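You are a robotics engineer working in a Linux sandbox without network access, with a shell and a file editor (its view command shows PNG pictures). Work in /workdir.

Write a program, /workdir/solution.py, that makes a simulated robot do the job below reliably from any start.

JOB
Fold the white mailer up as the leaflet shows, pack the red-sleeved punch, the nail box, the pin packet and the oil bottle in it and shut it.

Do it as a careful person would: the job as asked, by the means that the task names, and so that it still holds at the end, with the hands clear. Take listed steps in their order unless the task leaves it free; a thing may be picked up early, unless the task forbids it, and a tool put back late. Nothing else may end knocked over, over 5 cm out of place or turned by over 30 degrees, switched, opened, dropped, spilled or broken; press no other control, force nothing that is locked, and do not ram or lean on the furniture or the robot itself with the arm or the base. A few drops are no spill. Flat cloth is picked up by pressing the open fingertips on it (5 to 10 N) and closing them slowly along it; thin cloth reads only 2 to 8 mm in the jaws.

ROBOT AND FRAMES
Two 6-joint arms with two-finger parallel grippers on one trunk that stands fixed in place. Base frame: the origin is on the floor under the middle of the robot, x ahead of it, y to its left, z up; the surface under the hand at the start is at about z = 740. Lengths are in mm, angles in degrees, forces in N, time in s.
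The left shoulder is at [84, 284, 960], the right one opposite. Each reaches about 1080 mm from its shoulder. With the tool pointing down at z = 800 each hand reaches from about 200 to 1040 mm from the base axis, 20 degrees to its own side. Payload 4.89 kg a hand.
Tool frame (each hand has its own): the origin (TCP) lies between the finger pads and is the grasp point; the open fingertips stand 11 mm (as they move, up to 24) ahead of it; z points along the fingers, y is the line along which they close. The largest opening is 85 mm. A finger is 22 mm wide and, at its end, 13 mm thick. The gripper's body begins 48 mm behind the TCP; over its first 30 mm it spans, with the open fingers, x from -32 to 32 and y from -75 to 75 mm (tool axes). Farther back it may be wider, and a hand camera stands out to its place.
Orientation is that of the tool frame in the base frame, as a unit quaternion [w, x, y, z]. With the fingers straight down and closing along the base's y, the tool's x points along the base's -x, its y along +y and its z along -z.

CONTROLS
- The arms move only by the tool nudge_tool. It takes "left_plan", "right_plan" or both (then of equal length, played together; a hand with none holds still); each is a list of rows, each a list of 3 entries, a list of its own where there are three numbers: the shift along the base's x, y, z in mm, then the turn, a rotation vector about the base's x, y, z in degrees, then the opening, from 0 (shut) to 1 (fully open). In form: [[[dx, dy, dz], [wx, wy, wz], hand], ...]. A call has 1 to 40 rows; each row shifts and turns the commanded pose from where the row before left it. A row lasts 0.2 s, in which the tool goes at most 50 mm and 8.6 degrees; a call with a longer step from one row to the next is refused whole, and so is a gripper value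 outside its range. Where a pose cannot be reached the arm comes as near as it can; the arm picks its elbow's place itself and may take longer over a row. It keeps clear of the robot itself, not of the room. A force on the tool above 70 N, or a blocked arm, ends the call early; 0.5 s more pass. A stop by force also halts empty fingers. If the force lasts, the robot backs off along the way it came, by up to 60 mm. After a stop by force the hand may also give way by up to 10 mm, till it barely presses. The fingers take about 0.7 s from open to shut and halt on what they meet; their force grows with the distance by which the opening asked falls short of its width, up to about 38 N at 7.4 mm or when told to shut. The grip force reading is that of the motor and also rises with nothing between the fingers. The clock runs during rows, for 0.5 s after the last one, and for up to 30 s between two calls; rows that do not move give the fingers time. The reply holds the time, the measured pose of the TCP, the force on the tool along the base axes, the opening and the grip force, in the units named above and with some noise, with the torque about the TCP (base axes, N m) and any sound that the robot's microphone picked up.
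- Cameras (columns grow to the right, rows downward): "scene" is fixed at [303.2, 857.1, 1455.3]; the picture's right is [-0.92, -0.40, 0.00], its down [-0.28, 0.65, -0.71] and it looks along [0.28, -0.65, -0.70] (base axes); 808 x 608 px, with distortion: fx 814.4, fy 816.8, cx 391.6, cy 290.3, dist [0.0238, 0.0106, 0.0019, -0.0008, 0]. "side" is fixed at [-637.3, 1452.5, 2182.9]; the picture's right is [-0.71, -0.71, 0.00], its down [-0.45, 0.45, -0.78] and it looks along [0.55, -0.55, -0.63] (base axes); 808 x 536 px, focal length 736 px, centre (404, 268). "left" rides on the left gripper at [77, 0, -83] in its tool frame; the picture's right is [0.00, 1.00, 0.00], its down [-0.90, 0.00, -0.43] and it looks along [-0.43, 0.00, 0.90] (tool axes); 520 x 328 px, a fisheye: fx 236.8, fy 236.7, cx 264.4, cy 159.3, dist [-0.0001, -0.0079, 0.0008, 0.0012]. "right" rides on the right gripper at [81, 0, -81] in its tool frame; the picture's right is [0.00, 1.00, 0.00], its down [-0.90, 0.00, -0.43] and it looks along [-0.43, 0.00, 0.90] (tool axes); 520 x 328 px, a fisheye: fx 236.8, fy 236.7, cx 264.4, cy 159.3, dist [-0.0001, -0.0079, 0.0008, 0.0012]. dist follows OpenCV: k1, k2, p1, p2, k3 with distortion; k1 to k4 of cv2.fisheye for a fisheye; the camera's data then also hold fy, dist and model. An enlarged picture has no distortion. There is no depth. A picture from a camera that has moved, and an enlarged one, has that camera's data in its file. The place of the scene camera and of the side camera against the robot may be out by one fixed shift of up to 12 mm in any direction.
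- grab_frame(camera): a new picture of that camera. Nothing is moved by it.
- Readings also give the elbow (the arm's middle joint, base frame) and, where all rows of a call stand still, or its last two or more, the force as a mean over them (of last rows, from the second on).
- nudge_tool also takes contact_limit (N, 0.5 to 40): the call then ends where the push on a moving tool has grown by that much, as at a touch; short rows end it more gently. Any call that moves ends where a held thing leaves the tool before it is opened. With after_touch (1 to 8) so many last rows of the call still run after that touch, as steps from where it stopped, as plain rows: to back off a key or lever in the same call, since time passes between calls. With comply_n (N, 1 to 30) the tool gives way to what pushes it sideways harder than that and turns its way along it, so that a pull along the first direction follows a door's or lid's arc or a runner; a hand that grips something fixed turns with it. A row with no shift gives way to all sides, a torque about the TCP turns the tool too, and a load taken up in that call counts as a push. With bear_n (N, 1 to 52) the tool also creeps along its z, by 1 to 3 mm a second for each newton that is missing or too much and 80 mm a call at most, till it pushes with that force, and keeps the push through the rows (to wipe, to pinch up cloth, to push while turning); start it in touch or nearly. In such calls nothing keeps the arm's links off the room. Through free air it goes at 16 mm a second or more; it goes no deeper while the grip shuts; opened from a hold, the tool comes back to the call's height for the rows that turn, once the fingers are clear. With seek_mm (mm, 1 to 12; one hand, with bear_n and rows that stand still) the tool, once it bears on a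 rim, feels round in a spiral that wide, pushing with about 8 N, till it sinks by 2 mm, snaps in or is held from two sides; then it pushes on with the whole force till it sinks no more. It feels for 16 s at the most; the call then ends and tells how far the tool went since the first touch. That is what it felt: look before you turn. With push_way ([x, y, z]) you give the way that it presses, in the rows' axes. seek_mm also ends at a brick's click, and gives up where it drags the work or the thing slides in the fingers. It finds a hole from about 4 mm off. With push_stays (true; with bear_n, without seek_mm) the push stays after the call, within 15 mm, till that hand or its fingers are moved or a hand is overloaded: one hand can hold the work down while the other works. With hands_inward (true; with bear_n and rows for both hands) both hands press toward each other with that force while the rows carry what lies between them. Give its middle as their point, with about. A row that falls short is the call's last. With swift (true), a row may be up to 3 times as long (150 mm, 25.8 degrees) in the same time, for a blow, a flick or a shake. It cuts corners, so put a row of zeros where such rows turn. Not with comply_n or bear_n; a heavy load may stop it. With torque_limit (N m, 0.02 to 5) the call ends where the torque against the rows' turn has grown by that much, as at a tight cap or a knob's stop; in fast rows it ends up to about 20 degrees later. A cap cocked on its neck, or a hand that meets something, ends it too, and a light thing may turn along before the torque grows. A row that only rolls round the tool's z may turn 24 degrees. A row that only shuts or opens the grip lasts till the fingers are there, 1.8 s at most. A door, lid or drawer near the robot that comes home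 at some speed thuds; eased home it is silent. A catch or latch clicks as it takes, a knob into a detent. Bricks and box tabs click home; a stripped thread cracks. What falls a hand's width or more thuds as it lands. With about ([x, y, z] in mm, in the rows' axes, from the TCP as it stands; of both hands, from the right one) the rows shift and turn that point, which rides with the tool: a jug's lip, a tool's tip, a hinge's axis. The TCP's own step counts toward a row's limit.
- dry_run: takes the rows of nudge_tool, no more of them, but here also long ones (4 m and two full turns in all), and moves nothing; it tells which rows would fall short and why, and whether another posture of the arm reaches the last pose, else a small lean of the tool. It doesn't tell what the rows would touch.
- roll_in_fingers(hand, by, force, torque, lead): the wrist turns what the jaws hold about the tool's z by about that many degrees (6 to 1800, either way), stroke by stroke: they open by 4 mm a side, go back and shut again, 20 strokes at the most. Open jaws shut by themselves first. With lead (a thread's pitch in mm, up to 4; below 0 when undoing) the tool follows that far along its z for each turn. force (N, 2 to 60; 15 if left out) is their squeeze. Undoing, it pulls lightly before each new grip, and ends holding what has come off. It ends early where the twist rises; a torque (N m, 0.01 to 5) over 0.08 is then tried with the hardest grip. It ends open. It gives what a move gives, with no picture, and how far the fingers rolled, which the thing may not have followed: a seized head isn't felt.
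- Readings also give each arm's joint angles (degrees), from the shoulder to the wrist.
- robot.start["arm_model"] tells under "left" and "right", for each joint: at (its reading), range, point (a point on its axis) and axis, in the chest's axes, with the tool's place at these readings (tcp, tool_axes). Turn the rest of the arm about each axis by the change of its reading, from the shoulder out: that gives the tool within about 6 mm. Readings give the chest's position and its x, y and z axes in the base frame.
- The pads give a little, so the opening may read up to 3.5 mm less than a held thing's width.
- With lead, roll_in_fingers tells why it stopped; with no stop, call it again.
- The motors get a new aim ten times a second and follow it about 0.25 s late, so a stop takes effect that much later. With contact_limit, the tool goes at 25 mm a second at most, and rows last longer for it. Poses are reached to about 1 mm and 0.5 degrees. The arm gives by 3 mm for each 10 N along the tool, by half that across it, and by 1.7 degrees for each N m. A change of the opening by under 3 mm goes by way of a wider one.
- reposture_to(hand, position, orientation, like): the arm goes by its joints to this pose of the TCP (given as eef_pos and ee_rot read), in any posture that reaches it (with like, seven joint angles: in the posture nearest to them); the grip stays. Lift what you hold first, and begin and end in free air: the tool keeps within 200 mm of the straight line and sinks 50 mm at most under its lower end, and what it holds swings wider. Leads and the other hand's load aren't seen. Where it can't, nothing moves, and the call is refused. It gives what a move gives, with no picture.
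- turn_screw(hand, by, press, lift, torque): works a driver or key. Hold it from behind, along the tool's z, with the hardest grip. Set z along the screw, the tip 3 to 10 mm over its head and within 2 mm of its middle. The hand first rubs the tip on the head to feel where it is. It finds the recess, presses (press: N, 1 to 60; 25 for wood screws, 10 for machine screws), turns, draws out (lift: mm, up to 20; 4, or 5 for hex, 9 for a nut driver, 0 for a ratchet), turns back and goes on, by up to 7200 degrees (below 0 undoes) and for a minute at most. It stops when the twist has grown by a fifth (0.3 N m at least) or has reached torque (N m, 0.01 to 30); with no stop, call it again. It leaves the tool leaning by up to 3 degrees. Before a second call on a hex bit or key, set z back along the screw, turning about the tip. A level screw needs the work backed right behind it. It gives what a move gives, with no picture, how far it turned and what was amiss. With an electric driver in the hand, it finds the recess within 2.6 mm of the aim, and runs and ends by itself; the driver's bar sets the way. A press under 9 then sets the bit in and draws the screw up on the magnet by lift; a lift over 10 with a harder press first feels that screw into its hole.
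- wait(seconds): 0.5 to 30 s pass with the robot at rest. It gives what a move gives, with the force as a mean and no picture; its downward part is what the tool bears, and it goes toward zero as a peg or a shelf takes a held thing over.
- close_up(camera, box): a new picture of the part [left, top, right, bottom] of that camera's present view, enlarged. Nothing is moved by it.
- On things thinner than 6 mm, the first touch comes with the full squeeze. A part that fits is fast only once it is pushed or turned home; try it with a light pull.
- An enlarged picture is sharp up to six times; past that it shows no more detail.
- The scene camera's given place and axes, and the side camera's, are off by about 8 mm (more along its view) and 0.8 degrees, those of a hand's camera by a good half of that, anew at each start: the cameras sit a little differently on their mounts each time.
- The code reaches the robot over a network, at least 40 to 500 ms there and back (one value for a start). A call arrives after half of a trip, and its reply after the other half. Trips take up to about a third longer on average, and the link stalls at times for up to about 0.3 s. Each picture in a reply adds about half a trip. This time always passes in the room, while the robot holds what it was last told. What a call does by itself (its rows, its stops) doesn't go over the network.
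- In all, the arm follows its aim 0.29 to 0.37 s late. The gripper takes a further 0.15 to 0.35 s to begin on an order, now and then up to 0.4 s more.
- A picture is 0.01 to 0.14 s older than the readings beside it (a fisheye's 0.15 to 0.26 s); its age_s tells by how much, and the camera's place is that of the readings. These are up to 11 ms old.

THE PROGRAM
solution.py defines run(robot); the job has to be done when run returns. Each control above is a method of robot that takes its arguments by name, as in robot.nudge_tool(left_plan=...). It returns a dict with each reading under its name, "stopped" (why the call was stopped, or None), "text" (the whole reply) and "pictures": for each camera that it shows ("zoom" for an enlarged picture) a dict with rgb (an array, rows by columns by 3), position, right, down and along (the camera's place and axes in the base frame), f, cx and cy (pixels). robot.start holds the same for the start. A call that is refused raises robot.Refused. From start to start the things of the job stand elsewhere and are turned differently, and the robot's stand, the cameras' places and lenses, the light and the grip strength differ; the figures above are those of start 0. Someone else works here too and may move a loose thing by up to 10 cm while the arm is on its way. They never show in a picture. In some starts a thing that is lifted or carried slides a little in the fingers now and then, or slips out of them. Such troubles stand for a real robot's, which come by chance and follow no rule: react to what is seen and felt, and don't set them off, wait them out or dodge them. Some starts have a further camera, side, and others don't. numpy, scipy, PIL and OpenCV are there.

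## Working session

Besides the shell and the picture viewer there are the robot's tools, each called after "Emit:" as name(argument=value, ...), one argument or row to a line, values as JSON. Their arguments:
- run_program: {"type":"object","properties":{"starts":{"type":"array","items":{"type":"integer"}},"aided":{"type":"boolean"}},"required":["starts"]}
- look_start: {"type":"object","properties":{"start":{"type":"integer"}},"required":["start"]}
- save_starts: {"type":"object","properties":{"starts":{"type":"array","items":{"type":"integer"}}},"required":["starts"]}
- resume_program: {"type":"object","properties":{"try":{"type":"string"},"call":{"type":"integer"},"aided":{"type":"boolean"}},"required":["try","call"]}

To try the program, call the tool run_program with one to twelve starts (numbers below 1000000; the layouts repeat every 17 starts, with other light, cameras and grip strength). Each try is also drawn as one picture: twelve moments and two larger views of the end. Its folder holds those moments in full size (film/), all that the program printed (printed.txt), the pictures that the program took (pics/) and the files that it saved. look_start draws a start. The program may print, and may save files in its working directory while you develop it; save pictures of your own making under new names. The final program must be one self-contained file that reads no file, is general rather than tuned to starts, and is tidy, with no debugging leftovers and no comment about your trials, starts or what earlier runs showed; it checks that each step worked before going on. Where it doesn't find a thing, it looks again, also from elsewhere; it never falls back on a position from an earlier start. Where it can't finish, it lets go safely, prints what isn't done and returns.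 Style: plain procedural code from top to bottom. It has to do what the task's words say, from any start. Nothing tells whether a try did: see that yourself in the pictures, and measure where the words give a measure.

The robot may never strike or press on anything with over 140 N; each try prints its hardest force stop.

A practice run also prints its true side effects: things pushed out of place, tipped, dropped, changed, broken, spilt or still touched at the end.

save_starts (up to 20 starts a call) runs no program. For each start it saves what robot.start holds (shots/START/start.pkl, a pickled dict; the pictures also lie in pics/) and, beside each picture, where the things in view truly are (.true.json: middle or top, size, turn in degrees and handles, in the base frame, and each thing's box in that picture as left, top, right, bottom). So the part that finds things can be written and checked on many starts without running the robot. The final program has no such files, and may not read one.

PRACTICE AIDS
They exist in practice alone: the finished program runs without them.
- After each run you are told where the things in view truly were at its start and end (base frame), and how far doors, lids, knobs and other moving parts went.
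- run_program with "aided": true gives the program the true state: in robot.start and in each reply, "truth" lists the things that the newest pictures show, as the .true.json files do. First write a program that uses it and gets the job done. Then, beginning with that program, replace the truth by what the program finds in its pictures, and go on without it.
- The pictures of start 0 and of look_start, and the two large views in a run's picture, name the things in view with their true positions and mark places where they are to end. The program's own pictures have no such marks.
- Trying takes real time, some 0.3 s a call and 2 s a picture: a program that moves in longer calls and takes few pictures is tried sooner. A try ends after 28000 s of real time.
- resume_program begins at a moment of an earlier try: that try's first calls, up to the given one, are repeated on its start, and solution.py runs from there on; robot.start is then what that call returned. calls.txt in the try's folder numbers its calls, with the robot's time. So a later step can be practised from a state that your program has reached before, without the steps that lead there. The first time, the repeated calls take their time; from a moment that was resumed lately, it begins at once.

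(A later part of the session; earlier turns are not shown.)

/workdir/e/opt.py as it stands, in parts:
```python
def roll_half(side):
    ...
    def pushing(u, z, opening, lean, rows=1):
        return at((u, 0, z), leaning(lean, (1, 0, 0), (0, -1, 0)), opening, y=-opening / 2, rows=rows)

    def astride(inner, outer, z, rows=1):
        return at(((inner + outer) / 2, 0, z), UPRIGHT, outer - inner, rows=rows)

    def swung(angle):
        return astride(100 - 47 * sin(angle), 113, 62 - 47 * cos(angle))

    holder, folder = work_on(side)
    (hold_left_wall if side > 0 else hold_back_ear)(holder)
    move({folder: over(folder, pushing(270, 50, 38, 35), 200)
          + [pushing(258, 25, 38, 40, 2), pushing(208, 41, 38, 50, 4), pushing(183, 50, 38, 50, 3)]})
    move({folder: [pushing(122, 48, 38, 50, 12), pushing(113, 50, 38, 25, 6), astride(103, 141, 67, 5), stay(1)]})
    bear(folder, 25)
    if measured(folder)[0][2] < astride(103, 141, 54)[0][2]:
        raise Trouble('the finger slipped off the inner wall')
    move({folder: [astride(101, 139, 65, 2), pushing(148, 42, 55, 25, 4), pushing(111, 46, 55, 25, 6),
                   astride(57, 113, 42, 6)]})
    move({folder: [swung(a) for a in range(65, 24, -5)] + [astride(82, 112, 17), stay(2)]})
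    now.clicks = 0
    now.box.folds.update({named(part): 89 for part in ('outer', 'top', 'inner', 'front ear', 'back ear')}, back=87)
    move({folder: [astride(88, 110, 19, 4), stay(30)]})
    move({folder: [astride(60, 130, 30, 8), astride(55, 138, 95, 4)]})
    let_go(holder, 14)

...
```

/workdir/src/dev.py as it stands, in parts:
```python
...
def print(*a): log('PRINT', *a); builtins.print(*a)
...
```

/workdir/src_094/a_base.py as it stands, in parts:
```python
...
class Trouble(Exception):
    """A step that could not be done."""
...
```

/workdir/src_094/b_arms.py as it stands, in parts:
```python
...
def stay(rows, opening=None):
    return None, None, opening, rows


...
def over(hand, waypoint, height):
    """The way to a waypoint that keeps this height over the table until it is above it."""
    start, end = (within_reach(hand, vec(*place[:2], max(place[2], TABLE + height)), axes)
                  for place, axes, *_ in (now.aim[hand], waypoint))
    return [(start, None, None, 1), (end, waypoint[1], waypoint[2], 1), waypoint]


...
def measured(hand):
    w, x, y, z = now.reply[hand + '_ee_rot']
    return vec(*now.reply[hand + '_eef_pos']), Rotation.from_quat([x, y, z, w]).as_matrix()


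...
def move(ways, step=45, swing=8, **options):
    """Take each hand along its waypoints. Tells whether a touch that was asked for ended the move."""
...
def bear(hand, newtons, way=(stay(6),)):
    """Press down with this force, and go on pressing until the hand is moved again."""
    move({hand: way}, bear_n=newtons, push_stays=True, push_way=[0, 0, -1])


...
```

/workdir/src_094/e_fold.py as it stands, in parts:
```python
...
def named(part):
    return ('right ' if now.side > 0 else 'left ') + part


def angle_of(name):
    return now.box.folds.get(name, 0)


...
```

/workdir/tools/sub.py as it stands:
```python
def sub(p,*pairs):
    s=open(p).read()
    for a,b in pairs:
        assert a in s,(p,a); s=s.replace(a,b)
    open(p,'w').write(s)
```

```bash
cd /workdir && cat src/dev.py; cat tools/state.py; cat tools/res.py; cat /tmp/s79.py
```

```text
# DEV
import zlib, base64, pickle, builtins, sys, time, traceback, copy
DEV = SimpleNamespace(T={}, n=0, data=[], scene=None, t=0, truth=False, extra=False, shots=True, stop=None, probe=())
TN = {'front': 'front wall', 'back': 'back wall', 'lid': 'lid', 'tuck': 'tuck flap'}
for _s in ('left ', 'right '):
    TN.update({_s + a: _s + b for a, b in (('front ear', 'front ear'), ('back ear', 'back ear'), ('wing', 'lid wing'), ('outer', 'outer wall'), ('top', 'wall top'), ('inner', 'inner wall'))})
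ab = lambda n: ''.join(w[0] for w in n.split()) if ' ' in n else n[:2]
def log(*a):
    with open('log.txt', 'a') as f: f.write(f'{DEV.n} {DEV.t:.0f}s ' + ' '.join(str(x) for x in a) + '\n')
def print(*a): log('PRINT', *a); builtins.print(*a)
def fm(v, d=0): return ','.join(f'{x:.{d}f}' for x in v)
def probe(s, pt):
    if DEV.scene is None: DEV.scene = s.r.grab_frame(camera='scene')['pictures']['scene']
    c = DEV.scene; d = now.origin + now.axes @ pt[:3] - c['position']; z = d @ c['along']; t = DEV.t
    x, y, w = c['cx'] + c['f'] * (d @ c['right']) / z, c['cy'] + c['f'] * (d @ c['down']) / z, c['f'] * pt[3] / z
    s.note(dict(s.r.close_up(camera='scene', box=[int(b) for b in (x - w, y - .75 * w, x + w, y + .75 * w)]), t=t))
class Proxy:
    def __init__(s, r): s.r = r; s.start = r.start; s.Refused = r.Refused; s.note(r.start)
    def note(s, r):
        DEV.t = r.get('t', DEV.t)
        for t in r.get('truth') or []: DEV.T[t['name'].replace('white mailer ', '').replace('red-sleeved ', '')] = dict(t, t=DEV.t)
    def __getattr__(s, k):
        def call(**kw):
            r = getattr(s.r, k)(**kw); DEV.n += 1; s.note(r)
            if k == 'nudge_tool':
                for pt in DEV.probe: probe(s, pt)
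                f = sys._getframe(); names = []
                while f: names.append(f'{f.f_code.co_name}:{f.f_lineno}'); f = f.f_back
                at_ = '<'.join(n for n in names[2:5] if not n.startswith(('<', 'dev_')))
                extra = [l[:150] for l in r['text'].split('\n') if not re.match(r"(t:|(left|right)(_| joints allow)|chest|stops so far|stopped|hardest press|$)", l)]
                if r['stopped'] or extra: log('   *', at_, str(r['stopped'] or '')[11:80], *extra)
                with open('trace.txt', 'a') as f:
                    o = f'{DEV.n} {at_}'
                    for h in HANDS:
                        w, x, y, z = r[h + '_ee_rot']; R = Rotation.from_quat([x, y, z, w]).as_matrix(); B, O = getattr(now, 'axes', np.eye(3)), getattr(now, 'origin', 0)
                        o += f" |{h[0].upper() if h + '_plan' in kw else h[0]} {fm(B.T @ (r[h + '_eef_pos'] + R[:, 2] * finger_reach(min(85, r[h + '_width'])) - O))} w{r[h + '_width']} F{fm(B.T @ r[h + '_contact_force'])}"
                    m = DEV.T.get('white mailer')
                    if m: o += f" M{fm(B.T @ (m['centre'] - O * np.ones(3)))} y{m['yaw']:.0f} t{m['tilt']} " + ' '.join(f"{ab(n)}{DEV.T[t]['now']:.0f}" for n, t in TN.items() if t in DEV.T and DEV.T[t]['t'] == DEV.t and abs(DEV.T[t]['now']) > 2)
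                    f.write(o + '\n')
            return r
        return call
def scene_shot(half=230):
    if not DEV.shots: return
    if DEV.scene is None: DEV.scene = now.robot.grab_frame(camera='scene')['pictures']['scene']
    c = DEV.scene; d = getattr(now, 'origin', vec(600, 0, 740)) + 60 * UP - c['position']; z = d @ c['along']
    x, y, w = c['cx'] + c['f'] * (d @ c['right']) / z, c['cy'] + c['f'] * (d @ c['down']) / z, c['f'] * half / z; H, W = c['rgb'].shape[:2]
    try: now.robot.close_up(camera='scene', box=[int(b) for b in (max(0, x - w), max(0, y - .75 * w), min(W, x + w), min(H, y + .75 * w))])
    except Exception as e: log('no shot', e)
def true_box():
    m = DEV.T.get('white mailer')
    return m and SimpleNamespace(origin=vec(*m['centre'][:2], TABLE), axes=turn(UP, m['yaw']), folds={n: DEV.T[t]['now'] for n, t in TN.items() if t in DEV.T})
def report(tag, worked=()):
    t, b = true_box(), now.box
    s = f"{tag} at {fm(b.origin[:2])} {heading(b.axes[:, 0]):.1f}"
    if t:
        s += f" err {fm(t.axes.T @ (b.origin - t.origin) * (1, 1, 1), 1)} {wrap(heading(b.axes[:, 0]) - heading(t.axes[:, 0])):.1f}"
        s += ' ' + ' '.join(f"{ab(n)}={b.folds.get(n, 0):.0f}/{t.folds[n]:.0f}" for n in t.folds if n in worked or abs(b.folds.get(n, 0) - t.folds[n]) > 6)
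    else: s += ' ' + ' '.join(f"{ab(n)}={b.folds.get(n, 0):.0f}" for n in worked)
    log(s, ' '.join(DEV.fits)); DEV.fits = []
DEV.fits = []
def hook(name):
    def deco(g):
        f = globals()[name]
        def dev_call(*a, **k): return f(*a, **k) if now.rehearsal is not None else g(f, *a, **k)
        dev_call.__name__ = name; globals()[name] = dev_call
    return deco
def dump():
    with open('data.pkl', 'ab') as f:
        while DEV.data: pickle.dump(DEV.data.pop(0), f)
def plain(o): return {k: copy.deepcopy(v) for k, v in vars(o).items()}
@hook('fit_mailer')
def dev_fit(f, *a, **k):
    r = f(*a, **k); DEV.fits.append(f'[{r[0]:.2f} {r[1]:.1f}]'); return r
@hook('snap')
def dev_snap(f, hand):
    v = f(hand); DEV.data.append(dict(kind='view', n=DEV.n, hand=hand, pic=v.lens, T=copy.deepcopy(DEV.T), t=DEV.t)); return v
@hook('look_at_mailer')
def dev_look(f, worked=()):
    prior = plain(now.box); prior.update(origin=now.origin, axes=now.axes)
    DEV.data.append(dict(kind='look', n=DEV.n, prior=prior, worked=list(worked), mount=copy.deepcopy(now.mount)))
    if DEV.truth:
        views = look(beside_mailer(0)); box = now.box; box.origin, box.axes = now.origin, now.axes
        search_mailer(views, box, 12, 4, 4); search_folds(views, box, list(worked)); fit_mailer(views, box, {n: 8 if n in worked else 2 for n in list(PANELS)[1:]})
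        if DEV.extra: look(beside_mailer(70))
        scene_shot(); report('look', worked); now.box = true_box(); set_frame(now.box.origin, heading(now.box.axes[:, 0])); dump(); return views
    try: views = f(worked)
    finally: report('look', worked); dump()
    keep_state()
    return views
@hook('find_blank')
def dev_find(f, views=None):
    try: return f(views)
    finally: report('find'); dump()
@hook('calibrate')
def dev_cal(f, *a):
    DEV.data.append(dict(kind='calibrate', n=DEV.n))
    try: return f(*a)
    finally: report('calibrate'); dump()
def thing_err(name, t):
    T = DEV.T.get(name); s = f'{name} {fm(t.centre[:2])} m{t.misfit:.1f} h{t.size[2]}'
    return s + (f" err {fm((turn(UP, T['yaw']).T @ (t.centre - T['centre']))[:2] + ({'punch': 27, 'oil bottle': 10}.get(name, 0), 0), 1)} {wrap(heading(t.way) - T['yaw']):.0f}" if T else '')
@hook('spot_thing')
def dev_spot(f, name, views, near=None):
    t = f(name, views, near)
    if t is None or near is not None: log('  spot', thing_err(name, t) if t else name + ' NONE')
    return t
@hook('map_table')
def dev_map(f, views):
    f(views); log('things', ' | '.join(thing_err(n, t) for n, t in now.things.items()))
    DEV.data.append(dict(kind='map', fixed=now.fixed, inland=now.inland, things={n: plain(t) for n, t in now.things.items()}, box=plain(now.box))); dump()
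@hook('choose_place')
def dev_place(f, *a):
    v = f(*a); log('place', fm(v)); return v
@hook('shift_thing')
def dev_shift(f, *a):
    log('shift', a[0], fm(a[1][:2]), f'{heading(a[2]):.0f}'); f(*a)
@hook('withdraw')
def dev_withdraw(f):
    scene_shot(); f()
@hook('is_in_tray')
def dev_in(f, name, views):
    v = f(name, views); T = DEV.T.get(name)
    log('in tray', name, v, f"{fm(now.axes.T @ (T['centre'] - now.origin))} y{T['yaw']} t{T['tilt']}" if T else ''); return v
@hook('make_room')
def dev_room(f):
    DEV.places = f(); return DEV.places
def keep_state():
    d = {k: copy.deepcopy(v) for k, v in vars(now).items() if k in ('mount', 'wood', 'calibrated', 'fixed', 'inland', 'origin', 'axes', 'side')}
    d.update(box=plain(now.box), things={n: plain(t) for n, t in now.things.items()}, places=getattr(DEV, 'places', None))
    with open('states.pkl', 'ab') as f: pickle.dump((DEV.n, zlib.compress(pickle.dumps(d))), f)
def restore(robot, blob, n):
    d = pickle.loads(zlib.decompress(base64.b85decode(blob))); DEV.n = n; DEV.places = d.pop('places')
    vars(now).update(robot=robot, reply=robot.start if 'left_ee_rot' in robot.start else robot.wait(seconds=0.5), held={}, clicks=0, rehearsal=None, **d)
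    now.box = SimpleNamespace(**now.box); now.things = {n: SimpleNamespace(**t) for n, t in now.things.items()}
    now.aim = {hand: (*measured(hand), min(FULL, width(hand))) for hand in HANDS}
    return DEV.places
real_run = run
def run(robot):
    try: real_run(Proxy(robot))
    except Trouble as e: print('STOP', e); withdraw()
    except Exception: log(traceback.format_exc()[-900:]); builtins.print('CRASH')
    dump()
"""offline replay of the vision of a clean run. from state import *; replay(run)"""
import sys,glob,json,numpy as np,importlib.util,pickle,zlib,base64,copy
sys.path.insert(0,'tools')
from PIL import Image
spec=importlib.util.spec_from_file_location('S','solution.py'); S=importlib.util.module_from_spec(spec); spec.loader.exec_module(S)
now=S.now
def load(f):
    d=json.load(open(f[:-4]+'.json')); d={k:(np.array(v) if isinstance(v,list) else v) for k,v in d.items()}; d['rgb']=np.array(Image.open(f).convert('RGB')); return d
def pics(run):
    return [(int(f.split('/')[-1].split('_')[0]),f.split('_')[-1][:-4],f) for f in sorted(glob.glob(f'runs/{run}/pics/*.png')) if f.endswith(('left.png','right.png'))]
Q=[]
def fake_look(stations):
    out=[]
    for h in stations:
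        n,hand,f=Q.pop(0); assert hand==h,(n,hand,h); out.append(S.prepare(h,load(f)))
    return out
S.look=fake_look
def begin(run):
    vars(now).update(wood={},mount={h:np.zeros(6) for h in S.HANDS},calibrated=False,side=1,things={},leaflet_home=None,rehearsal=None,held={})
    Q[:]=pics(run); S.find_blank(fake_look(S.HANDS))
    while not (Q[0][1]=='left' and Q[1][1]=='right'): Q.pop(0)
    S.survey()
def seek(run,n): Q[:]=[p for p in pics(run) if p[0]>=n]
def blob(places=None):
    plain=lambda o:{k:copy.deepcopy(v) for k,v in vars(o).items()}
    d={k:copy.deepcopy(v) for k,v in vars(now).items() if k in ('mount','wood','calibrated','fixed','inland','origin','axes','side','leaflet_home')}
    d.update(box=plain(now.box),things={n:plain(t) for n,t in now.things.items()},places=places or (0,0,0))
    return base64.b85encode(zlib.compress(pickle.dumps(d)))
def write_opt(call,code,places=None):
    open('e/opt.py','w').write(f"def real_run(robot):\n    first, second, third = restore(robot, {blob(places)!r}, {call})\n"+''.join('    '+l+'\n' for l in code.split('\n')))
def show(): print(now.origin.round(1),round(S.heading(now.axes[:,0]),1),{k:round(v) for k,v in now.box.folds.items() if abs(v)>2})
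def pairs(run):
    P=pics(run); return [a[0] for a,b in zip(P,P[1:]) if a[1]=='left' and b[1]=='right' and b[0]==a[0]+1]
def mime(step,*args):
    now.aim={h:(S.vec(500,200 if h=='left' else -200,1050),S.rolled(0),85) for h in S.HANDS}; now.clicks=0
    now.rehearsal={h:[] for h in S.HANDS}; m=S.measured; S.measured=lambda h:now.aim[h][:2]
    try: step(*args)
    finally: now.rehearsal=None; S.measured=m
"""res.py RUN CALL 'code' -> e/opt.py that resumes with the state kept last at or before CALL+8"""
import sys,glob,pickle,base64,zlib
run,call,code=sys.argv[1],int(sys.argv[2]),sys.argv[3]
S=[]
with open(glob.glob(f'runs/{run}*/states.pkl')[0],'rb') as f:
    while True:
        try: S.append(pickle.load(f))
        except EOFError: break
n,b=[s for s in S if s[0]<=call+8][-1]; print('state of call',n,[s[0] for s in S])
open('e/opt.py','w').write(f"def real_run(robot):\n    first, second, third = restore(robot, {base64.b85encode(b)!r}, {call})\n"+''.join('    '+l+'\n' for l in code.split('\n')))
import sys; sys.path.insert(0,'tools')
from state import *
R='094_start79'; begin(R); print(pairs(R))
seek(R,68); S.look_at_mailer(); show()
S.set_frame((520,-20),-90); S.look_at_mailer(); show()
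for step,a,least in S.FIRST_FOLDS:
    mime(step,*a); S.look_at_mailer(least); show()
S.set_frame((510,40),-90); S.look_at_mailer(); show()
for k,(step,a,least) in enumerate(S.LAST_FOLDS[:2]):
    mime(step,*a); S.look_at_mailer(least); show()
    code="DEV.shots=False\nDEV.probe=[vec(-105,0,40,110)]\nattempt(roll_side,-1)\nDEV.probe=()\nlook_at_mailer(LAST_FOLDS[1][2])"
    write_opt((160,182)[k],code); import shutil; shutil.copy('e/opt.py',f'e/opt{k}.py')
```

```bash
cd /workdir && sed -n 1,235p src/c_see.py
```

```text
# ---------------------------------------------------------------- pictures

def prepare(hand, picture):
    """A hand camera's picture with its colours taken relative to the table's wood."""
    rgb = picture['rgb'].astype(np.float32) + 3
    warmth, bright = np.log(rgb[..., 0] / rgb[..., 2]), rgb[..., 0] > 50
    usual = np.log(now.wood[hand][0] / now.wood[hand][2]) if hand in now.wood else np.percentile(warmth[bright], 80)
    warm = bright & (abs(warmth - usual) < 0.15)
    if warm.sum() > 8000 or hand not in now.wood:
        now.wood[hand] = np.median(rgb[warm], 0)
    rgb /= now.wood[hand]
    r, g, b = np.moveaxis(np.log(cv2.GaussianBlur(rgb, (0, 0), 0.7)), -1, 0)
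    cool, green = b - r, g - (r + b) / 2
    return SimpleNamespace(
        hand=hand, lens=picture, slip=np.zeros(6), tint=rgb[..., 2] - rgb[..., 0],
        lit=np.maximum(r, b) > -0.7,
        wood=(abs(cool) < 0.17) & (abs(green) < 0.1) & (r > -0.9),
        grey=(cool > 0.17) & (cool < 0.6) & (abs(green) < 0.09) & (b > -0.45),
        card=(cool > 0.24) & (cool < 0.6) & (abs(green) < 0.09) & (b > -0.1),
        white=(cool > 0.24) & (cool < 0.6) & (abs(green) < 0.09) & (b > 0.4),
        red=(cool < -0.4) & (green < -0.35),
        yellow=(cool < -0.35) & (green > 0.12) & (r > -0.3),
        blue=(cool > 0.66) & (b > 0.1) & (green > -0.1),
        green=(green > 0.2) & (cool > -0.1) & (cool < 0.8) & (g > -1.2))


def camera(view):
    """The camera's place and axes, corrected for how it sits on its mount."""
    lens = view.lens
    axes = np.stack([lens['right'], lens['down'], lens['along']], 1)
    error = now.mount[view.hand] + view.slip
    return lens['position'] + axes @ error[:3], axes @ spin(error[3:])


def bend(lens, angle):
    k, square = lens['dist'], angle * angle
    return angle * (1 + square * (k[0] + square * (k[1] + square * (k[2] + square * k[3]))))


def project(view, points):
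    """The pixels of these points in a fisheye view."""
    place, axes = camera(view)
    lens, d = view.lens, (points - place) @ axes
    r = np.hypot(d[..., 0], d[..., 1]) + 1e-9
    scale = bend(lens, np.minimum(np.arctan2(r, d[..., 2]), 1.5)) / r
    return d[..., :2] * scale[..., None] * (lens['f'], lens['fy']) + (lens['cx'], lens['cy'])


def back_project(view, pixels, z):
    """Where the rays through these pixels meet the level z."""
    place, axes = camera(view)
    lens = view.lens
    d = (pixels - (lens['cx'], lens['cy'])) / (lens['f'], lens['fy'])
    r = np.linalg.norm(d, axis=1, keepdims=True) + 1e-9
    angle = 2 * r - bend(lens, r)
    rays = np.hstack([d / r * np.sin(angle), np.cos(angle)]) @ axes.T
    return place + rays * (z - place[2]) / np.minimum(rays[:, 2:], -0.05)


def lookup(image, pixels):
    """The image's values at the nearest pixels; zero outside it."""
    x, y = np.moveaxis(np.rint(pixels).astype(int), -1, 0)
    inside = (x >= 0) & (x < image.shape[1]) & (y >= 0) & (y < image.shape[0])
    return image[np.where(inside, y, 0), np.where(inside, x, 0)] * inside


# ---------------------------------------------------------------- the mailer's model

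def cut_panels():
    """Each panel of the flat blank: its parent, a point on its crease, its way out and its outline."""
    def across(half):
        return half + [(-u, v) for u, v in half[::-1]]

    def along(half):
        return half + [(u, -v) for u, v in half[::-1]]

    corner = [(72 + 20 * cos(a), 268 + 20 * sin(a)) for a in range(0, 91, 30)]
    ear = [(104.8, 61), (158.8, 61), (158.8, 101), (135, 115.3), (104.8, 117.2)]
    wing = [(96.8, 122), (112, 126.3), (125.3, 137), (140.6, 156.8), (148, 170), (148, 209), (96.8, 227.5)]
    inner = [(175.9, 56), (233.4, 53), (233.4, 42), (235.4, 40), (235.4, 20), (233.4, 18)]
    panels = {
        'floor': (None, (0, 0), 0, across([(108.3, -59), (108.3, 59)])),
        'front': ('floor', (0, -59), -90, across([(5, -110), (10.5, -119.2), (104.8, -119.2), (104.8, -59)])),
        'back': ('floor', (0, 59), 90, across([(104.8, 59), (104.8, 120)])),
        'lid': ('back', (0, 120), 90, across([(96.8, 120), (96.8, 235)])),
        'tuck': ('lid', (0, 235), 90, across([(92, 235)] + corner))}
    for s, name in ((1, 'right '), (-1, 'left ')):
        for part, parent, u, outline in (
                ('front ear', 'front', 104.8, [(u, -v) for u, v in ear]),
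                ('back ear', 'back', 104.8, ear),
                ('wing', 'lid', 96.8, wing),
                ('outer', 'floor', 108.3, along([(108.3, 60.3), (169.1, 60.3)])),
                ('top', name + 'outer', 169.1, along([(169.1, 58), (175.9, 58)])),
                ('inner', name + 'top', 175.9, along(inner))):
            panels[name + part] = (parent, (s * u, 0), 90 - 90 * s, [(s * a, b) for a, b in outline])
    return panels


PANELS = cut_panels()
CREASES = list(PANELS)[1:]


def rim(outline):
    """Points along an outline, on both faces of the card, with the outline's direction there."""
    points, ways = [], []
    for a, b in zip(np.array(outline, float), np.roll(outline, -1, 0)):
        count = int(np.ceil(np.linalg.norm(b - a) / 7))
        points += [a + (b - a) * i / count for i in range(count)]
        ways += [unit(b - a) * (i > 0) for i in range(count)]
    return (np.vstack([np.c_[points, np.full(len(points), z)] for z in (0, CARD)]),
            np.vstack([np.c_[ways, np.zeros(len(ways))]] * 2))


RIMS = {name: rim(panel[3]) for name, panel in PANELS.items()}


def pose_mailer(box):
    """The rim points of the folded mailer in the base frame, and each crease's place, axis and panels."""
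    frames, creases, points, ways, owners = {None: (box.axes, box.origin)}, {}, [], [], []
    for name, (parent, at, way, _) in PANELS.items():
        axes, origin = frames[parent]
        at, axis = vec(*at, CARD / 2), flat(way - 90)
        fold = turn(axis, box.folds.get(name, 0))
        frames[name] = axes @ fold, origin + axes @ (at - fold @ at)
        creases[name] = origin + axes @ at, axes @ axis, []
        above = name
        while above:
            creases[above][2].append(name)
            above = PANELS[above][0]
        points.append(RIMS[name][0] @ frames[name][0].T + frames[name][1])
        ways.append(RIMS[name][1] @ frames[name][0].T)
        owners += [name] * len(points[-1])
    return np.vstack(points), np.vstack(ways), np.array(owners), creases


def silhouette(view, points, owners, zoom=1):
    """The mask that the mailer's model covers in this view."""
    mask = np.zeros(np.multiply(view.wood.shape, zoom), np.uint8)
    pixels = np.rint(((project(view, points) + 0.5) * zoom - 0.5) * 16).astype(np.int32)
    for name in PANELS:
        for face in np.split(pixels[owners == name], 2):
            cv2.fillPoly(mask, [face], 1, shift=4)
    return cv2.morphologyEx(mask, cv2.MORPH_CLOSE, np.ones((4 * zoom + 1,) * 2, np.uint8))


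def outline_in(view, points, ways, owners):
    """The rim points on the mailer's outline in this view: their numbers, pixels, outward normals,
    and how far the outline shifts outward for each mm that they move."""
    mask = silhouette(view, points, owners, 3)
    pixels = project(view, points)
    along = project(view, points + ways) - pixels
    normals = unit(along[:, ::-1] * (1, -1) + 1e-9)
    ahead, behind = (lookup(mask, (pixels + d * normals) * 3 + 1) for d in (0.8, -0.8))
    normals *= np.where(ahead, -1, 1)[:, None]
    keep = np.flatnonzero((ahead != behind) & (np.linalg.norm(along, axis=1) > 0.1))
    pixels, normals = pixels[keep], normals[keep]
    gains = np.stack([((project(view, points[keep] + e) - pixels) * normals).sum(1) for e in np.eye(3)], 1)
    return keep, pixels, normals, gains


def edge_offsets(view, pixels, normals, span):
    """How far along each normal the card gives way to wood, and whether it does so within the span."""
    steps = np.arange(-span - 3, span + 3.1, 0.5)
    line = (pixels[:, None] + steps[:, None] * normals[:, None]).astype(np.float32)
    tint = cv2.remap(view.tint, line[..., 0], line[..., 1], cv2.INTER_LINEAR)
    drop = cv2.GaussianBlur(tint[:, :-4] - tint[:, 4:], (7, 1), 1.2)[:, 3:-3]
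    valid = lookup(view.card, line[:, 1:-11]) & lookup(view.wood, line[:, 11:-1])
    best = np.argmax(drop[:, 1:-1] * valid * np.exp(-(steps[6:-6] / span) ** 2 / 4), 1)
    before, at, after = (drop[np.arange(len(best)), best + i] for i in range(3))
    offsets = steps[6:-6][best] + np.clip((before - after) / np.minimum(before - 2 * at + after, -1e-6) / 4, -0.5, 0.5)
    return offsets, valid[np.arange(len(best)), best] & (at > 0.08)


def search_mailer(views, box, reach, swing, step):
    """Move the model to where, within this reach and swing, its outline best parts card from wood."""
    points, ways, owners, _ = pose_mailer(box)
    shifts = grid(np.arange(-reach, reach + 1, step), np.arange(-reach, reach + 1, step), [0])
    yaws = np.arange(-swing, swing + 0.1, step / 3)
    scores = np.zeros((len(yaws), len(shifts)))
    for view in views:
        keep, _, _, gains = outline_in(view, points, ways, owners)
        few = slice(None, None, len(keep) // 70 + 1)
        edge, out = points[keep[few]] - box.origin, unit(gains[few] * (1, 1, 0)) * step
        for i, yaw in enumerate(yaws):
            inner, outer = (project(view, (edge + d) @ turn(UP, yaw).T + box.origin + shifts[:, None])
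                            for d in (-out, out))
            card, wood = lookup(view.card, inner), lookup(view.wood, outer)
            scores[i] += (card & wood).sum(1) - lookup(view.wood, inner).sum(1)
    i, j = np.unravel_index(scores.argmax(), scores.shape)
    box.origin, box.axes = box.origin + shifts[j], turn(UP, yaws[i]) @ box.axes


def search_folds(views, box, expected):
    """Turn each of these creases, and the next one with it, to where the model covers most card and least wood.

    A crease leaves its expected angle only as far as the pictures speak for that.
    """
    def worth_of(view):
        height, breadth = view.wood.shape
        behind = back_project(view, grid(range(height), range(breadth))[:, ::-1], TABLE)
        over_table = now.inland[cells(behind)].reshape(height, breadth) > 10
        return (view.white | view.grey & over_table) * 1.2 - view.wood * 0.8 - 0.2

    worths, names = [worth_of(view) for view in views], list(expected)
    box.folds = {**expected, **box.folds}

    def score(folds):
        points, _, owners, _ = pose_mailer(SimpleNamespace(origin=box.origin, axes=box.axes, folds=folds))
        return (sum((silhouette(view, points, owners) * worth).sum() for view, worth in zip(views, worths))
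                - 3 * sum(abs(folds[name] - expected[name]) for name in names))

    for name in names:
        options = [{**box.folds, name: angle, child: next_angle} for child in names if PANELS[child][0] == name
                   for angle, next_angle in grid(range(0, 91, 15), range(0, 91, 15))]
        box.folds = max([box.folds] + options, key=score)
    for name in names * 2:
        options = [{**box.folds, name: angle} for angle in (expected[name], *range(0, 100, 8))]
        box.folds = max([box.folds] + options, key=score)


def fit_mailer(views, box, loose, rise=0.5, learn=False):
    """Fit the model's pose and its loose creases (name: how unsure) to its outline in the views.

    rise tells how far its floor may be off the table. With learn, the cameras' mounts are fitted too.
    Returns the share of the outline that is seen where it should be, and how unsure the pose stays.
    """
    first, count = dict(box.folds), 6 + len(loose)
    mount = [3, 3, 3, 0.005, 0.005, 0.005]
    unsure = np.concatenate([[50, 50, rise, rise / 130, rise / 130, 0.5], np.radians(list(loose.values())),
                             np.multiply(mount * 2, 1 if learn else 1e-4)]
                            + [np.multiply(mount, 0.25 if now.calibrated or learn else 1)] * len(views))
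    for span in (10, 8, 6, 4, 3, 2, 2, 2):
        points, ways, owners, creases = pose_mailer(box)
        state = np.concatenate([[0, 0, box.origin[2] - TABLE, -box.axes[1, 2], box.axes[0, 2], 0],
                                [np.radians(box.folds.get(n, 0) - first.get(n, 0)) for n in loose]]
```

```bash
cd /workdir && ls runs | tail -30; cat tr; echo; cat runs/100_start79*/log.txt | tail -20; cat runs/100_start79*/trace.txt | tail -40 | cut -c1-230
```

```text
092_start857
092_start858
092_start860
092_start865
092_start868
092_start874
092_start877
092_start882
092_start894
092_start911
092_start928
093_start874
094_start76
094_start77
094_start78
094_start79
094_start80
094_start81
094_start82
094_start83
094_start84
094_start85
094_start86
094_start87
095_start79
096_start79
097_start79
098_start79
099_start79
100_start79
#!/bin/bash
awk -v a=$2 -v b=$3 '$1>=a && $1<=b' /workdir/runs/$1*/trace.txt | grep -v "go_to" | sed -E 's/<(work_through|run|take_to):[0-9]+//g; s/-0,/0,/g; s/\|[lr] [-0-9]+,[-0-9]+,(29|30)[0-9] w[0-9.]+ F[-0-9,]+ //' | cut -c1-${4:-200}

177 593s look at 513,38 -92.5 err -0.1,0.2,-0.2 -0.5 ba=84/85 lbe=89/81 lo=52/50 lt=65/56 li=84/42 [0.91 0.7]
188 641s PRINT roll_side: the left hand missed the double wall
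193 652s look at 518,40 -94.5 err -0.1,0.6,-0.2 -0.5 ba=85/85 lbe=89/81 lo=50/75 lt=37/19 li=87/69 [0.83 0.7]
204 695s PRINT roll_side: the left hand missed the double wall
209 705s look at 523,43 -96.8 err -0.9,-0.2,-0.2 -0.8 ba=84/86 lbe=89/81 lo=50/80 lt=36/19 li=86/72 [0.86 0.7]
220 747s PRINT roll_side: the left hand missed the double wall
225 758s look at 529,46 -98.8 err -0.7,0.4,-0.3 -0.8 ba=85/86 lbe=89/81 lo=50/82 lt=40/24 li=83/74 [0.91 0.7]
180 hold_back_ear:994<roll_side:1016<attempt:319 |l -184,-54,294 w83.6 F-1,-0,-0 |R 106,32,33 w2.9 F0,-0,-0 M1,2,1 y-93 t0 fr84 ba83 rfe85 rbe90 ro41
181 hold_back_ear:996<roll_side:1016<attempt:319 |l -184,-55,294 w83.6 F-1,0,-0 |R 106,30,31 w2.9 F1,1,2 M0,1,1 y-93 t0 fr84 ba84 rfe85 rbe89 ro41
182 bear:270<hold_back_ear:997<roll_side:1016 |l -184,-55,294 w83.6 F1,-1,-1 |R 105,30,31 w2.9 F1,-2,7 M0,1,2 y-93 t0 fr84 ba84 rfe85 rbe89 ro41
183 roll_side:1017<attempt:319<real_run:1947 |L -172,-1,66 w37.4 F0,0,0 |r 105,30,31 w2.9 F1,-1,7 M0,1,2 y-93 t0 lfe88 lo49 lt56 li42 rfe85 rbe89 ro41
184 roll_side:1019<attempt:319<real_run:1947 |L -123,-2,68 w38.0 F0,-0,0 |r 105,30,31 w2.9 F1,-0,7 M1,-0,2 y-92 t0 lfe88 lbe84 lo57 lt66 li47 rfe85 rbe90 ro41
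185 bear:270<roll_side:1020<attempt:319 |L -120,-1,62 w39.6 F4,-5,24 |r 105,30,31 w2.9 F2,-2,7 M1,-0,1 y-92 t0 lfe87 lbe84 lo58 lt59 li57 rfe85 rbe90 ro41
186 roll_side:1023<attempt:319<real_run:1947 |L -88,-1,42 w70.5 F0,-1,0 |r 105,30,31 w2.9 F1,-0,8 M1,-0,1 y-92 t0 lfe88 lbe88 lo80 lt30 li70 rfe85 rbe90 ro41
187 roll_side:1025<attempt:319<real_run:1947 |L -96,-1,26 w59.6 F6,-2,14 |r 105,30,31 w2.9 F0,-2,8 M1,-0,1 y-92 t0 lfe87 lbe87 lo76 li118 rfe85 rbe90 ro41
188 roll_side:1028<attempt:319<real_run:1947 |L -101,-2,28 w59.5 F13,4,0 |r 102,28,30 w3.1 F-12,-3,8 M-5,-0,3 y-93 t1 lfe87 lbe87 lo75 li118 rfe85 rbe88 ro41
189 withdraw:310 |L -106,-2,140 w69.9 F0,1,0 |r 105,30,31 w3.1 F-2,-1,8 M-2,2,2 y-93 t0 ba85 lt19 li69 rfe85 rbe89 ro41
190 withdraw:310 |l -106,-2,140 w69.9 F1,-0,0 |R 107,21,136 w13.3 F0,0,-0 M-2,4,1 y-94 t0 lfe87 lbe81 lt19 li69 rbe82
191 go_to:702<attempt:319<look:712 |L -188,-48,293 w85.2 F-0,-1,1 |R 192,-30,293 w85.2 F-0,1,-0 M-2,4,1 y-94 t0 lfe87 lt19 li69 rfe85
194 hold_back_ear:992<roll_side:1016<attempt:319 |l -184,-59,293 w85.2 F-1,0,0 |R 112,14,88 w32.0 F-0,0,-1 M0,-1,1 y-94 t0 fr84 ba83 rfe85 rbe82 ro41
195 feel_along:264<hold_back_ear:993<roll_side:1016 |l -184,-59,293 w85.2 F-0,1,-0 |R 112,30,34 w32.0 F-1,1,0 M0,-1,1 y-94 t0 fr84 ba83 rfe85 rbe82 ro41
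196 hold_back_ear:994<roll_side:1016<attempt:319 |l -184,-59,293 w85.2 F-0,-0,0 |R 105,31,33 w2.5 F1,1,3 M0,0,1 y-94 t0 fr84 ba83 rfe85 rbe90 ro41
197 hold_back_ear:996<roll_side:1016<attempt:319 |l -184,-59,293 w85.2 F-0,0,0 |R 105,30,31 w2.5 F-0,-1,3 M0,0,2 y-94 t0 fr84 ba84 rfe85 rbe90 ro41
198 bear:270<hold_back_ear:997<roll_side:1016 |l -184,-59,293 w85.2 F0,0,-0 |R 105,30,31 w2.5 F1,-2,7 M0,0,2 y-94 t0 fr84 ba84 rfe85 rbe90 ro41
199 roll_side:1017<attempt:319<real_run:1947 |L -172,-2,64 w38.3 F0,0,-0 |r 104,30,31 w2.5 F2,-3,10 M0,0,2 y-94 t0 lbe82 lo49 lt19 li69 rfe85 rbe90 ro41
200 roll_side:1019<attempt:319<real_run:1947 |L -122,-1,66 w38.3 F-0,-2,0 |r 104,31,31 w2.5 F0,-1,10 M0,-1,2 y-94 t0 lfe88 lbe84 lo57 lt36 li80 rfe85 rbe91 ro41
201 bear:270<roll_side:1020<attempt:319 |L -120,-2,62 w40.4 F5,-5,24 |r 104,31,31 w2.5 F1,-2,9 M0,0,1 y-94 t0 lfe88 lbe84 lo58 lt33 li85 rfe85 rbe91 ro41
202 roll_side:1023<attempt:319<real_run:1947 |L -88,0,41 w61.1 F-2,-1,2 |r 104,31,31 w2.5 F-0,-2,9 M0,0,2 y-94 t0 lfe89 lbe88 lo82 lt18 li87 rfe85 rbe91 ro41
203 roll_side:1025<attempt:319<real_run:1947 |L -94,2,26 w56.7 F13,-0,18 |r 103,31,31 w3.1 F-3,-2,7 M-2,1,1 y-94 t0 lfe88 lbe88 lo80 li120 rfe85 rbe90 ro41
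204 roll_side:1028<attempt:319<real_run:1947 |L -100,2,27 w56.5 F20,5,-0 |r 97,29,30 w3.8 F-17,-6,8 M-8,1,2 y-95 t0 lfe88 lbe88 lo80 li121 rfe85 rbe87 ro41
205 withdraw:310 |L -107,-0,137 w66.4 F0,0,1 |r 103,31,30 w3.1 F-3,-2,9 M-2,3,2 y-95 t0 ba86 lt19 li72 rfe85 rbe89 ro41
206 withdraw:310 |l -106,-0,136 w66.4 F1,-0,-0 |R 105,24,135 w13.1 F-0,-0,-0 M-2,5,1 y-96 t0 lfe87 lbe81 lt19 li72 rbe82
207 go_to:702<attempt:319<look:712 |L -189,-53,293 w85.4 F-0,-0,0 |R 193,-26,292 w85.1 F-1,1,-0 M-2,5,1 y-96 t0 lfe87 lt19 li72 rfe85
210 hold_back_ear:992<roll_side:1016<attempt:319 |l -183,-65,293 w85.4 F0,-0,0 |R 112,16,92 w32.3 F0,1,-1 M1,0,1 y-96 t0 fr84 ba82 rfe85 rbe82 ro41
211 feel_along:264<hold_back_ear:993<roll_side:1016 |l -183,-65,293 w85.4 F-0,-1,-0 |R 110,31,36 w32.3 F-0,-0,-0 M1,0,1 y-96 t0 fr84 ba82 rfe85 rbe82 ro41
212 hold_back_ear:994<roll_side:1016<attempt:319 |l -183,-65,293 w85.4 F0,0,-0 |R 106,29,30 w3.0 F1,-1,3 M1,0,1 y-97 t0 fr84 ba82 rfe85 rbe90 ro41
213 hold_back_ear:996<roll_side:1016<attempt:319 |l -183,-65,293 w85.4 F0,0,0 |R 106,29,30 w3.0 F1,-1,2 M1,1,1 y-97 t0 fr84 ba84 rfe85 rbe90 ro41
214 bear:270<hold_back_ear:997<roll_side:1016 |l -183,-65,293 w85.4 F-0,0,1 |R 106,29,29 w3.0 F2,-2,6 M1,1,2 y-97 t0 fr84 ba84 rfe85 rbe90 ro41
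215 roll_side:1017<attempt:319<real_run:1947 |L -170,-3,64 w38.2 F-0,1,-0 |r 106,29,29 w3.0 F2,-2,8 M1,1,2 y-97 t0 lfe87 lo49 lt19 li72 rfe85 rbe90 ro41
216 roll_side:1019<attempt:319<real_run:1947 |L -122,0,66 w38.2 F0,-0,-0 |r 106,29,29 w3.0 F0,-2,7 M1,1,2 y-97 t0 lfe88 lbe84 lo58 lt35 li82 rfe85 rbe91 ro41
217 bear:270<roll_side:1020<attempt:319 |L -119,0,62 w39.8 F5,-5,22 |r 104,30,29 w3.0 F1,-3,8 M1,1,1 y-97 t0 lfe87 lbe84 lo58 lt31 li87 rfe85 rbe90 ro41
218 roll_side:1023<attempt:319<real_run:1947 |L -88,-0,41 w60.1 F-0,0,-1 |r 104,30,29 w3.0 F1,-2,8 M1,1,2 y-96 t0 lfe89 lbe88 lo82 lt17 li91 rfe85 rbe91 ro41
219 roll_side:1025<attempt:319<real_run:1947 |L -92,1,27 w55.4 F15,-1,21 |r 104,29,30 w2.7 F-3,-2,8 M-0,2,1 y-97 t0 lfe88 lbe88 lo81 li121 rfe85 rbe90 ro41
220 roll_side:1028<attempt:319<real_run:1947 |L -99,1,25 w55.2 F21,5,1 |r 99,26,29 w3.7 F-18,-5,8 M-8,1,2 y-97 t0 lfe88 lbe88 lo82 li123 rfe85 rbe87 ro41
221 withdraw:310 |L -107,2,139 w66.0 F0,-1,0 |r 105,30,29 w3.3 F-3,-1,7 M-2,4,2 y-98 t0 ba86 lt24 li74 rfe85 rbe89 ro41
222 withdraw:310 |l -107,2,138 w66.0 F0,0,0 |R 104,23,133 w12.9 F0,0,1 M-3,5,1 y-98 t0 lfe87 lbe81 lt24 li74 rbe82
223 go_to:702<attempt:319<look:712 |L -184,-61,295 w85.2 F0,-0,-0 |R 193,-17,294 w85.5 F1,-0,1 M-3,5,1 y-98 t0 lfe87 lt24 li74 rfe85
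```

```bash
cd /workdir && cat tools/sub.py; cat > /tmp/e1.py <<'EOF'
import sys; exec(open('tools/sub.py').read())
sub('src/e_fold.py', ('''    move({folder: over(folder, pushing(270, 50, 38, 35), 200)
          + [pushing(258, 25, 38, 40, 2), pushing(208, 41, 38, 50, 4), pushing(183, 50, 38, 50, 3)]})
    move({folder: [pushing(122, 48, 38, 50, 12), pushing(113, 50, 38, 25, 6), astride(103, 141, 67, 5), stay(1)]})
    bear(folder, 25)
    if measured(folder)[0][2] < astride(103, 141, 54)[0][2]:
        raise Trouble('the finger slipped off the inner wall')
    move({folder: [astride(101, 139, 65, 2), pushing(148, 42, 55, 25, 4), pushing(111, 46, 55, 25, 6),
                   astride(57, 113, 42, 6)]})
''', '''    if angle_of(named('inner')) < 30:
        move({folder: over(folder, pushing(270, 50, 38, 35), 200)
              + [pushing(258, 25, 38, 40, 2), pushing(208, 41, 38, 50, 4), pushing(183, 50, 38, 50, 3)]})
        move({folder: [pushing(122, 48, 38, 50, 12), pushing(113, 50, 38, 25, 6), astride(103, 141, 67, 5), stay(1)]})
        bear(folder, 25)
        if measured(folder)[0][2] < astride(103, 141, 54)[0][2]:
            raise Trouble('the finger slipped off the inner wall')
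        move({folder: [astride(101, 139, 65, 2), pushing(148, 42, 55, 25, 4), pushing(111, 46, 55, 25, 6),
                       astride(57, 113, 42, 6)]})
    else:
        move({folder: over(folder, pushing(215, 40, 60, 45), 200) + [pushing(185, 22, 60, 45, 3)]})
        for w in [pushing(150, 26, 60, 45, 4), pushing(135, 34, 60, 45, 4), pushing(120, 42, 55, 45, 4), pushing(111, 46, 50, 40, 4),
                  pushing(111, 46, 50, 25, 4), astride(57, 113, 42, 6)]:
            move({folder: [w, stay(1)]})
'''))
EOF
python3 /tmp/e1.py; python3 tools/res.py 100_start79 177 'DEV.shots=False
DEV.probe=[vec(-105,0,40,110)]
attempt(roll_side,-1)
DEV.probe=()
look_at_mailer(LAST_FOLDS[1][2])'; ./mk2 src/dev.py e/opt.py
```

```text
def sub(p,*pairs):
    s=open(p).read()
    for a,b in pairs:
        assert a in s,(p,a); s=s.replace(a,b)
    open(p,'w').write(s)
state of call 177 [177, 193, 209, 225]
1921 solution.py
```

Emit:
resume_program(
  try="100_start79",
  call=177,
  aided=true,
)

```text
start 79: the program ran to its end; ended at 653 s after 37 calls; force stops 0; side effects: none; picture: runs/101_start79/film.png
truly, at the start (base frame, mm): white mailer middle [475.0, -44.0, 741.0], turned -97.0 degrees; red-sleeved punch middle [605.0, -391.0, 762.0], turned -13.0 degrees; white mailer inside top [479.0, -44.0, 743.0], turned -97.0 degrees; nail box middle [427.0, 222.0, 751.0], turned -10.0 degrees; pin packet middle [646.0, 170.0, 749.0], turned -161.0 degrees; oil bottle middle [475.0, 308.0, 749.0], turned 102.0 degrees; white mailer right back ear middle [546.0, -185.0, 741.0], turned to 0.0 degrees (shut 90.0, open 0.0); white mailer right outer wall middle [458.0, -182.0, 741.0], turned to -0.0 degrees (shut 90.0, open 0.0); white mailer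 right wall top middle [454.0, -215.0, 741.0], turned to 0.0 degrees (shut 90.0, open 0.0); white mailer right inner wall middle [450.0, -248.0, 741.0], turned to 0.0 degrees (shut 90.0, open 0.0); white mailer right lid wing middle [637.0, -184.0, 741.0], turned to 0.0 degrees (shut 90.0, open 0.0); white mailer back wall middle [564.0, -55.0, 741.0], turned to -0.0 degrees (shut 90.0, open 0.0); leaflet middle [830.0, 364.0, 873.0], turned -89.0 degrees; white mailer right front ear middle [371.0, -163.0, 742.0], turned to -0.0 degrees (shut 90.0, open 0.0); white mailer lid middle [651.0, -65.0, 741.0], turned to -0.0 degrees (shut 90.0, open 0.0); white mailer left inner wall middle [500.0, 161.0, 741.0], turned to 0.0 degrees (shut 90.0, open 0.0)
truly, at the end (base frame, mm): white mailer middle [517.0, 40.0, 741.0], turned -94.0 degrees; red-sleeved punch middle [605.0, -391.0, 762.0], turned -13.0 degrees; white mailer inside top [521.0, 39.0, 743.0], turned -94.0 degrees; nail box middle [610.0, 298.0, 751.0], turned 90.0 degrees; pin packet middle [686.0, 375.0, 749.0], turned -180.0 degrees; oil bottle middle [439.0, 334.0, 749.0], turned -120.0 degrees; white mailer right lid wing middle [582.0, -84.0, 860.0], turned to 0.1 degrees (shut 90.0, open 0.0); white mailer left lid wing middle [598.0, 154.0, 860.0], turned to -0.1 degrees (shut 90.0, open 0.0); white mailer right inner wall middle [505.0, -142.0, 806.0], turned to 1.2 degrees (shut 90.0, open 0.0); white mailer left inner wall middle [525.0, 166.0, 815.0], turned to 69.5 degrees (shut 90.0, open 0.0); white mailer tuck flap middle [599.0, 34.0, 943.0], turned to 1.0 degrees (shut 90.0, open 0.0); white mailer left wall top middle [527.0, 188.0, 792.0], turned to 19.3 degrees (shut 90.0, open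 0.0); white mailer right wall top middle [507.0, -117.0, 784.0], turned to 1.2 degrees (shut 90.0, open 0.0); white mailer left front ear middle [488.0, 148.0, 773.0], turned to 86.8 degrees (shut 90.0, open 0.0); white mailer right front ear middle [474.0, -65.0, 773.0], turned to 85.3 degrees (shut 90.0, open 0.0); white mailer lid middle [590.0, 35.0, 859.0], turned to -0.0 degrees (shut 90.0, open 0.0)
truly, parts that move: white mailer right back ear turns from 90 (shut) to 0 (open) degrees: 0 at the start, 0 to 0 on the way, 0 at the end; white mailer right outer wall turns from 90 (shut) to 0 (open) degrees: -0 at the start, -0 to -0 on the way, -0 at the end; white mailer right wall top turns from 90 (shut) to 0 (open) degrees: 0 at the start, 0 to 0 on the way, 0 at the end; white mailer right inner wall turns from 90 (shut) to 0 (open) degrees: 0 at the start, 0 to 0 on the way, 0 at the end; white mailer right lid wing turns from 90 (shut) to 0 (open) degrees: 0 at the start, 0 to 0 on the way, 0 at the end; white mailer back wall turns from 90 (shut) to 0 (open) degrees: -0 at the start, -0 to -0 on the way, -0 at the end; white mailer right front ear turns from 90 (shut) to 0 (open) degrees: -0 at the start, -0 to -0 on the way, -0 at the end; white mailer lid turns from 90 (shut) to 0 (open) degrees: -0 at the start, -0 to -0 on the way, -0 at the end
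roll_side: the left hand missed the double wall
```

```bash
cd /workdir && ./tr 101 177 260 220; ls runs/101_start79/pics | tr '\n' ' '; cat tools/mont.py
```

```text
179 hold_back_ear:992<roll_side:1016<attempt:319 |R 110,14,91 w32.3 F-1,0,-0 M0,0,1 y-92 t0 fr84 ba83 rfe85 rbe82 ro41
180 feel_along:264<hold_back_ear:993<roll_side:1016 |R 108,28,33 w32.3 F0,0,-0 M0,0,1 y-92 t0 fr84 ba83 rfe85 rbe82 ro41
181 hold_back_ear:994<roll_side:1016<attempt:319 |R 107,31,33 w2.9 F1,-1,0 M1,1,1 y-93 t0 fr84 ba83 rfe85 rbe90 ro41
182 hold_back_ear:996<roll_side:1016<attempt:319 |R 105,30,31 w2.9 F1,0,1 M0,1,1 y-93 t0 fr84 ba84 rfe85 rbe90 ro41
183 bear:270<hold_back_ear:997<roll_side:1016 |R 105,30,31 w2.9 F-1,0,8 M0,1,2 y-93 t0 fr84 ba85 rfe85 rbe90 ro41
184 roll_side:1027<attempt:319<real_run:1919 |L -164,2,43 w59.7 F0,0,1 |r 105,30,31 w2.9 F1,-1,7 M0,2,2 y-93 t0 lbe82 lo49 lt56 li40 rfe85 rbe90 ro41
185 roll_side:1030<attempt:319<real_run:1919 |L -130,1,45 w59.7 F-1,1,1 |r 105,30,31 w2.9 F0,-1,8 M0,1,2 y-93 t0 lfe88 lbe85 lo64 lt62 li41 rfe85 rbe90 ro41
186 roll_side:1030<attempt:319<real_run:1919 |L -116,3,55 w59.7 F1,1,0 |r 105,30,31 w2.9 F0,-1,8 M0,2,2 y-93 t0 lfe88 lbe84 lo59 lt60 li41 rfe85 rbe90 ro41
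187 roll_side:1030<attempt:319<real_run:1919 |L -101,0,62 w55.6 F-1,0,-0 |r 105,30,31 w2.9 F1,-2,9 M1,1,2 y-93 t0 lfe88 lbe87 lo72 lt56 li41 rfe85 rbe90 ro41
188 roll_side:1030<attempt:319<real_run:1919 |L -91,0,61 w51.0 F-2,-1,-1 |r 105,30,31 w2.9 F1,-2,7 M1,1,3 y-92 t1 lfe89 lbe89 lo84 lt56 li41 rfe85 rbe90 ro41
189 roll_side:1030<attempt:319<real_run:1919 |L -88,0,56 w51.0 F0,0,1 |r 105,30,31 w2.9 F0,0,8 M1,1,2 y-92 t0 lfe89 lbe89 lo84 lt56 li41 rfe85 rbe90 ro41
190 roll_side:1030<attempt:319<real_run:1919 |L -85,-1,44 w60.4 F-3,-2,3 |r 105,30,31 w2.9 F-1,1,7 M1,1,2 y-92 t0 lfe88 lbe88 lo83 lt11 li87 rfe85 rbe90 ro41
191 roll_side:1031<attempt:319<real_run:1919 |L -94,1,29 w58.9 F8,-3,16 |r 106,30,31 w2.9 F0,-2,8 M1,2,1 y-93 t0 lfe88 lbe88 lo77 li118 rfe85 rbe90 ro41
192 roll_side:1034<attempt:319<real_run:1919 |L -100,1,28 w58.9 F14,3,1 |r 102,29,32 w3.3 F-13,-4,6 M-5,2,2 y-93 t0 lfe88 lbe88 lo77 li118 rfe85 rbe88 ro41
193 withdraw:310 |L -106,0,142 w69.6 F0,0,-1 |r 104,31,30 w3.3 F-3,0,8 M-1,3,2 y-93 t0 ba85 lt19 li70 rfe85 rbe89 ro41
194 withdraw:310 |l -105,0,142 w69.6 F0,0,0 |R 107,24,135 w13.0 F0,0,-1 M-2,4,1 y-94 t0 lfe87 lt19 li70 rbe82
220_right.json 220_right.png 223_scene.json 223_scene.png 224_zoom.json 224_zoom.png 226_zoom.json 226_zoom.png 228_zoom.json 228_zoom.png 230_zoom.json 230_zoom.png 232_zoom.json 232_zoom.png 234_zoom.json 234_zoom.png 236_zoom.json 236_zoom.png 238_zoom.json 238_zoom.png 240_zoom.json 240_zoom.png 242_zoom.json 242_zoom.png 244_zoom.json 244_zoom.png 247_zoom.json 247_zoom.png 249_zoom.json 249_zoom.png 251_zoom.json 251_zoom.png 253_zoom.json 253_zoom.png 255_zoom.json 255_zoom.png 257_left.json 257_left.png 258_right.json 258_right.png """mont.py x0,y0,x1,y1 scale cols run/name ..."""
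import sys,glob
from PIL import Image, ImageDraw
box=[int(v) for v in sys.argv[1].split(',')]; sc=float(sys.argv[2]); cols=int(sys.argv[3]); names=sys.argv[4:]
w,h=int((box[2]-box[0])*sc),int((box[3]-box[1])*sc)
M=Image.new('RGB',(w*cols,h*((len(names)+cols-1)//cols)))
for i,n in enumerate(names):
    if '/' in n: d,n=n.split('/')
    im=Image.open(f'runs/{d}/pics/{n}.png').convert('RGB').crop(box).resize((w,h),Image.LANCZOS)
    ImageDraw.Draw(im).text((4,4),d[:3]+' '+n,fill='yellow'); M.paste(im,(i%cols*w,i//cols*h))
M.save('v/s.png')
```

```bash
cd /workdir && python3 -c "
from PIL import Image; print(Image.open('runs/101_start79/pics/236_zoom.png').size)"; python3 tools/mont.py 0,0,800,600 0.5 3 101_start79/234_zoom 238_zoom 242_zoom 244_zoom 247_zoom 249_zoom
```

```text
(808, 609)
```

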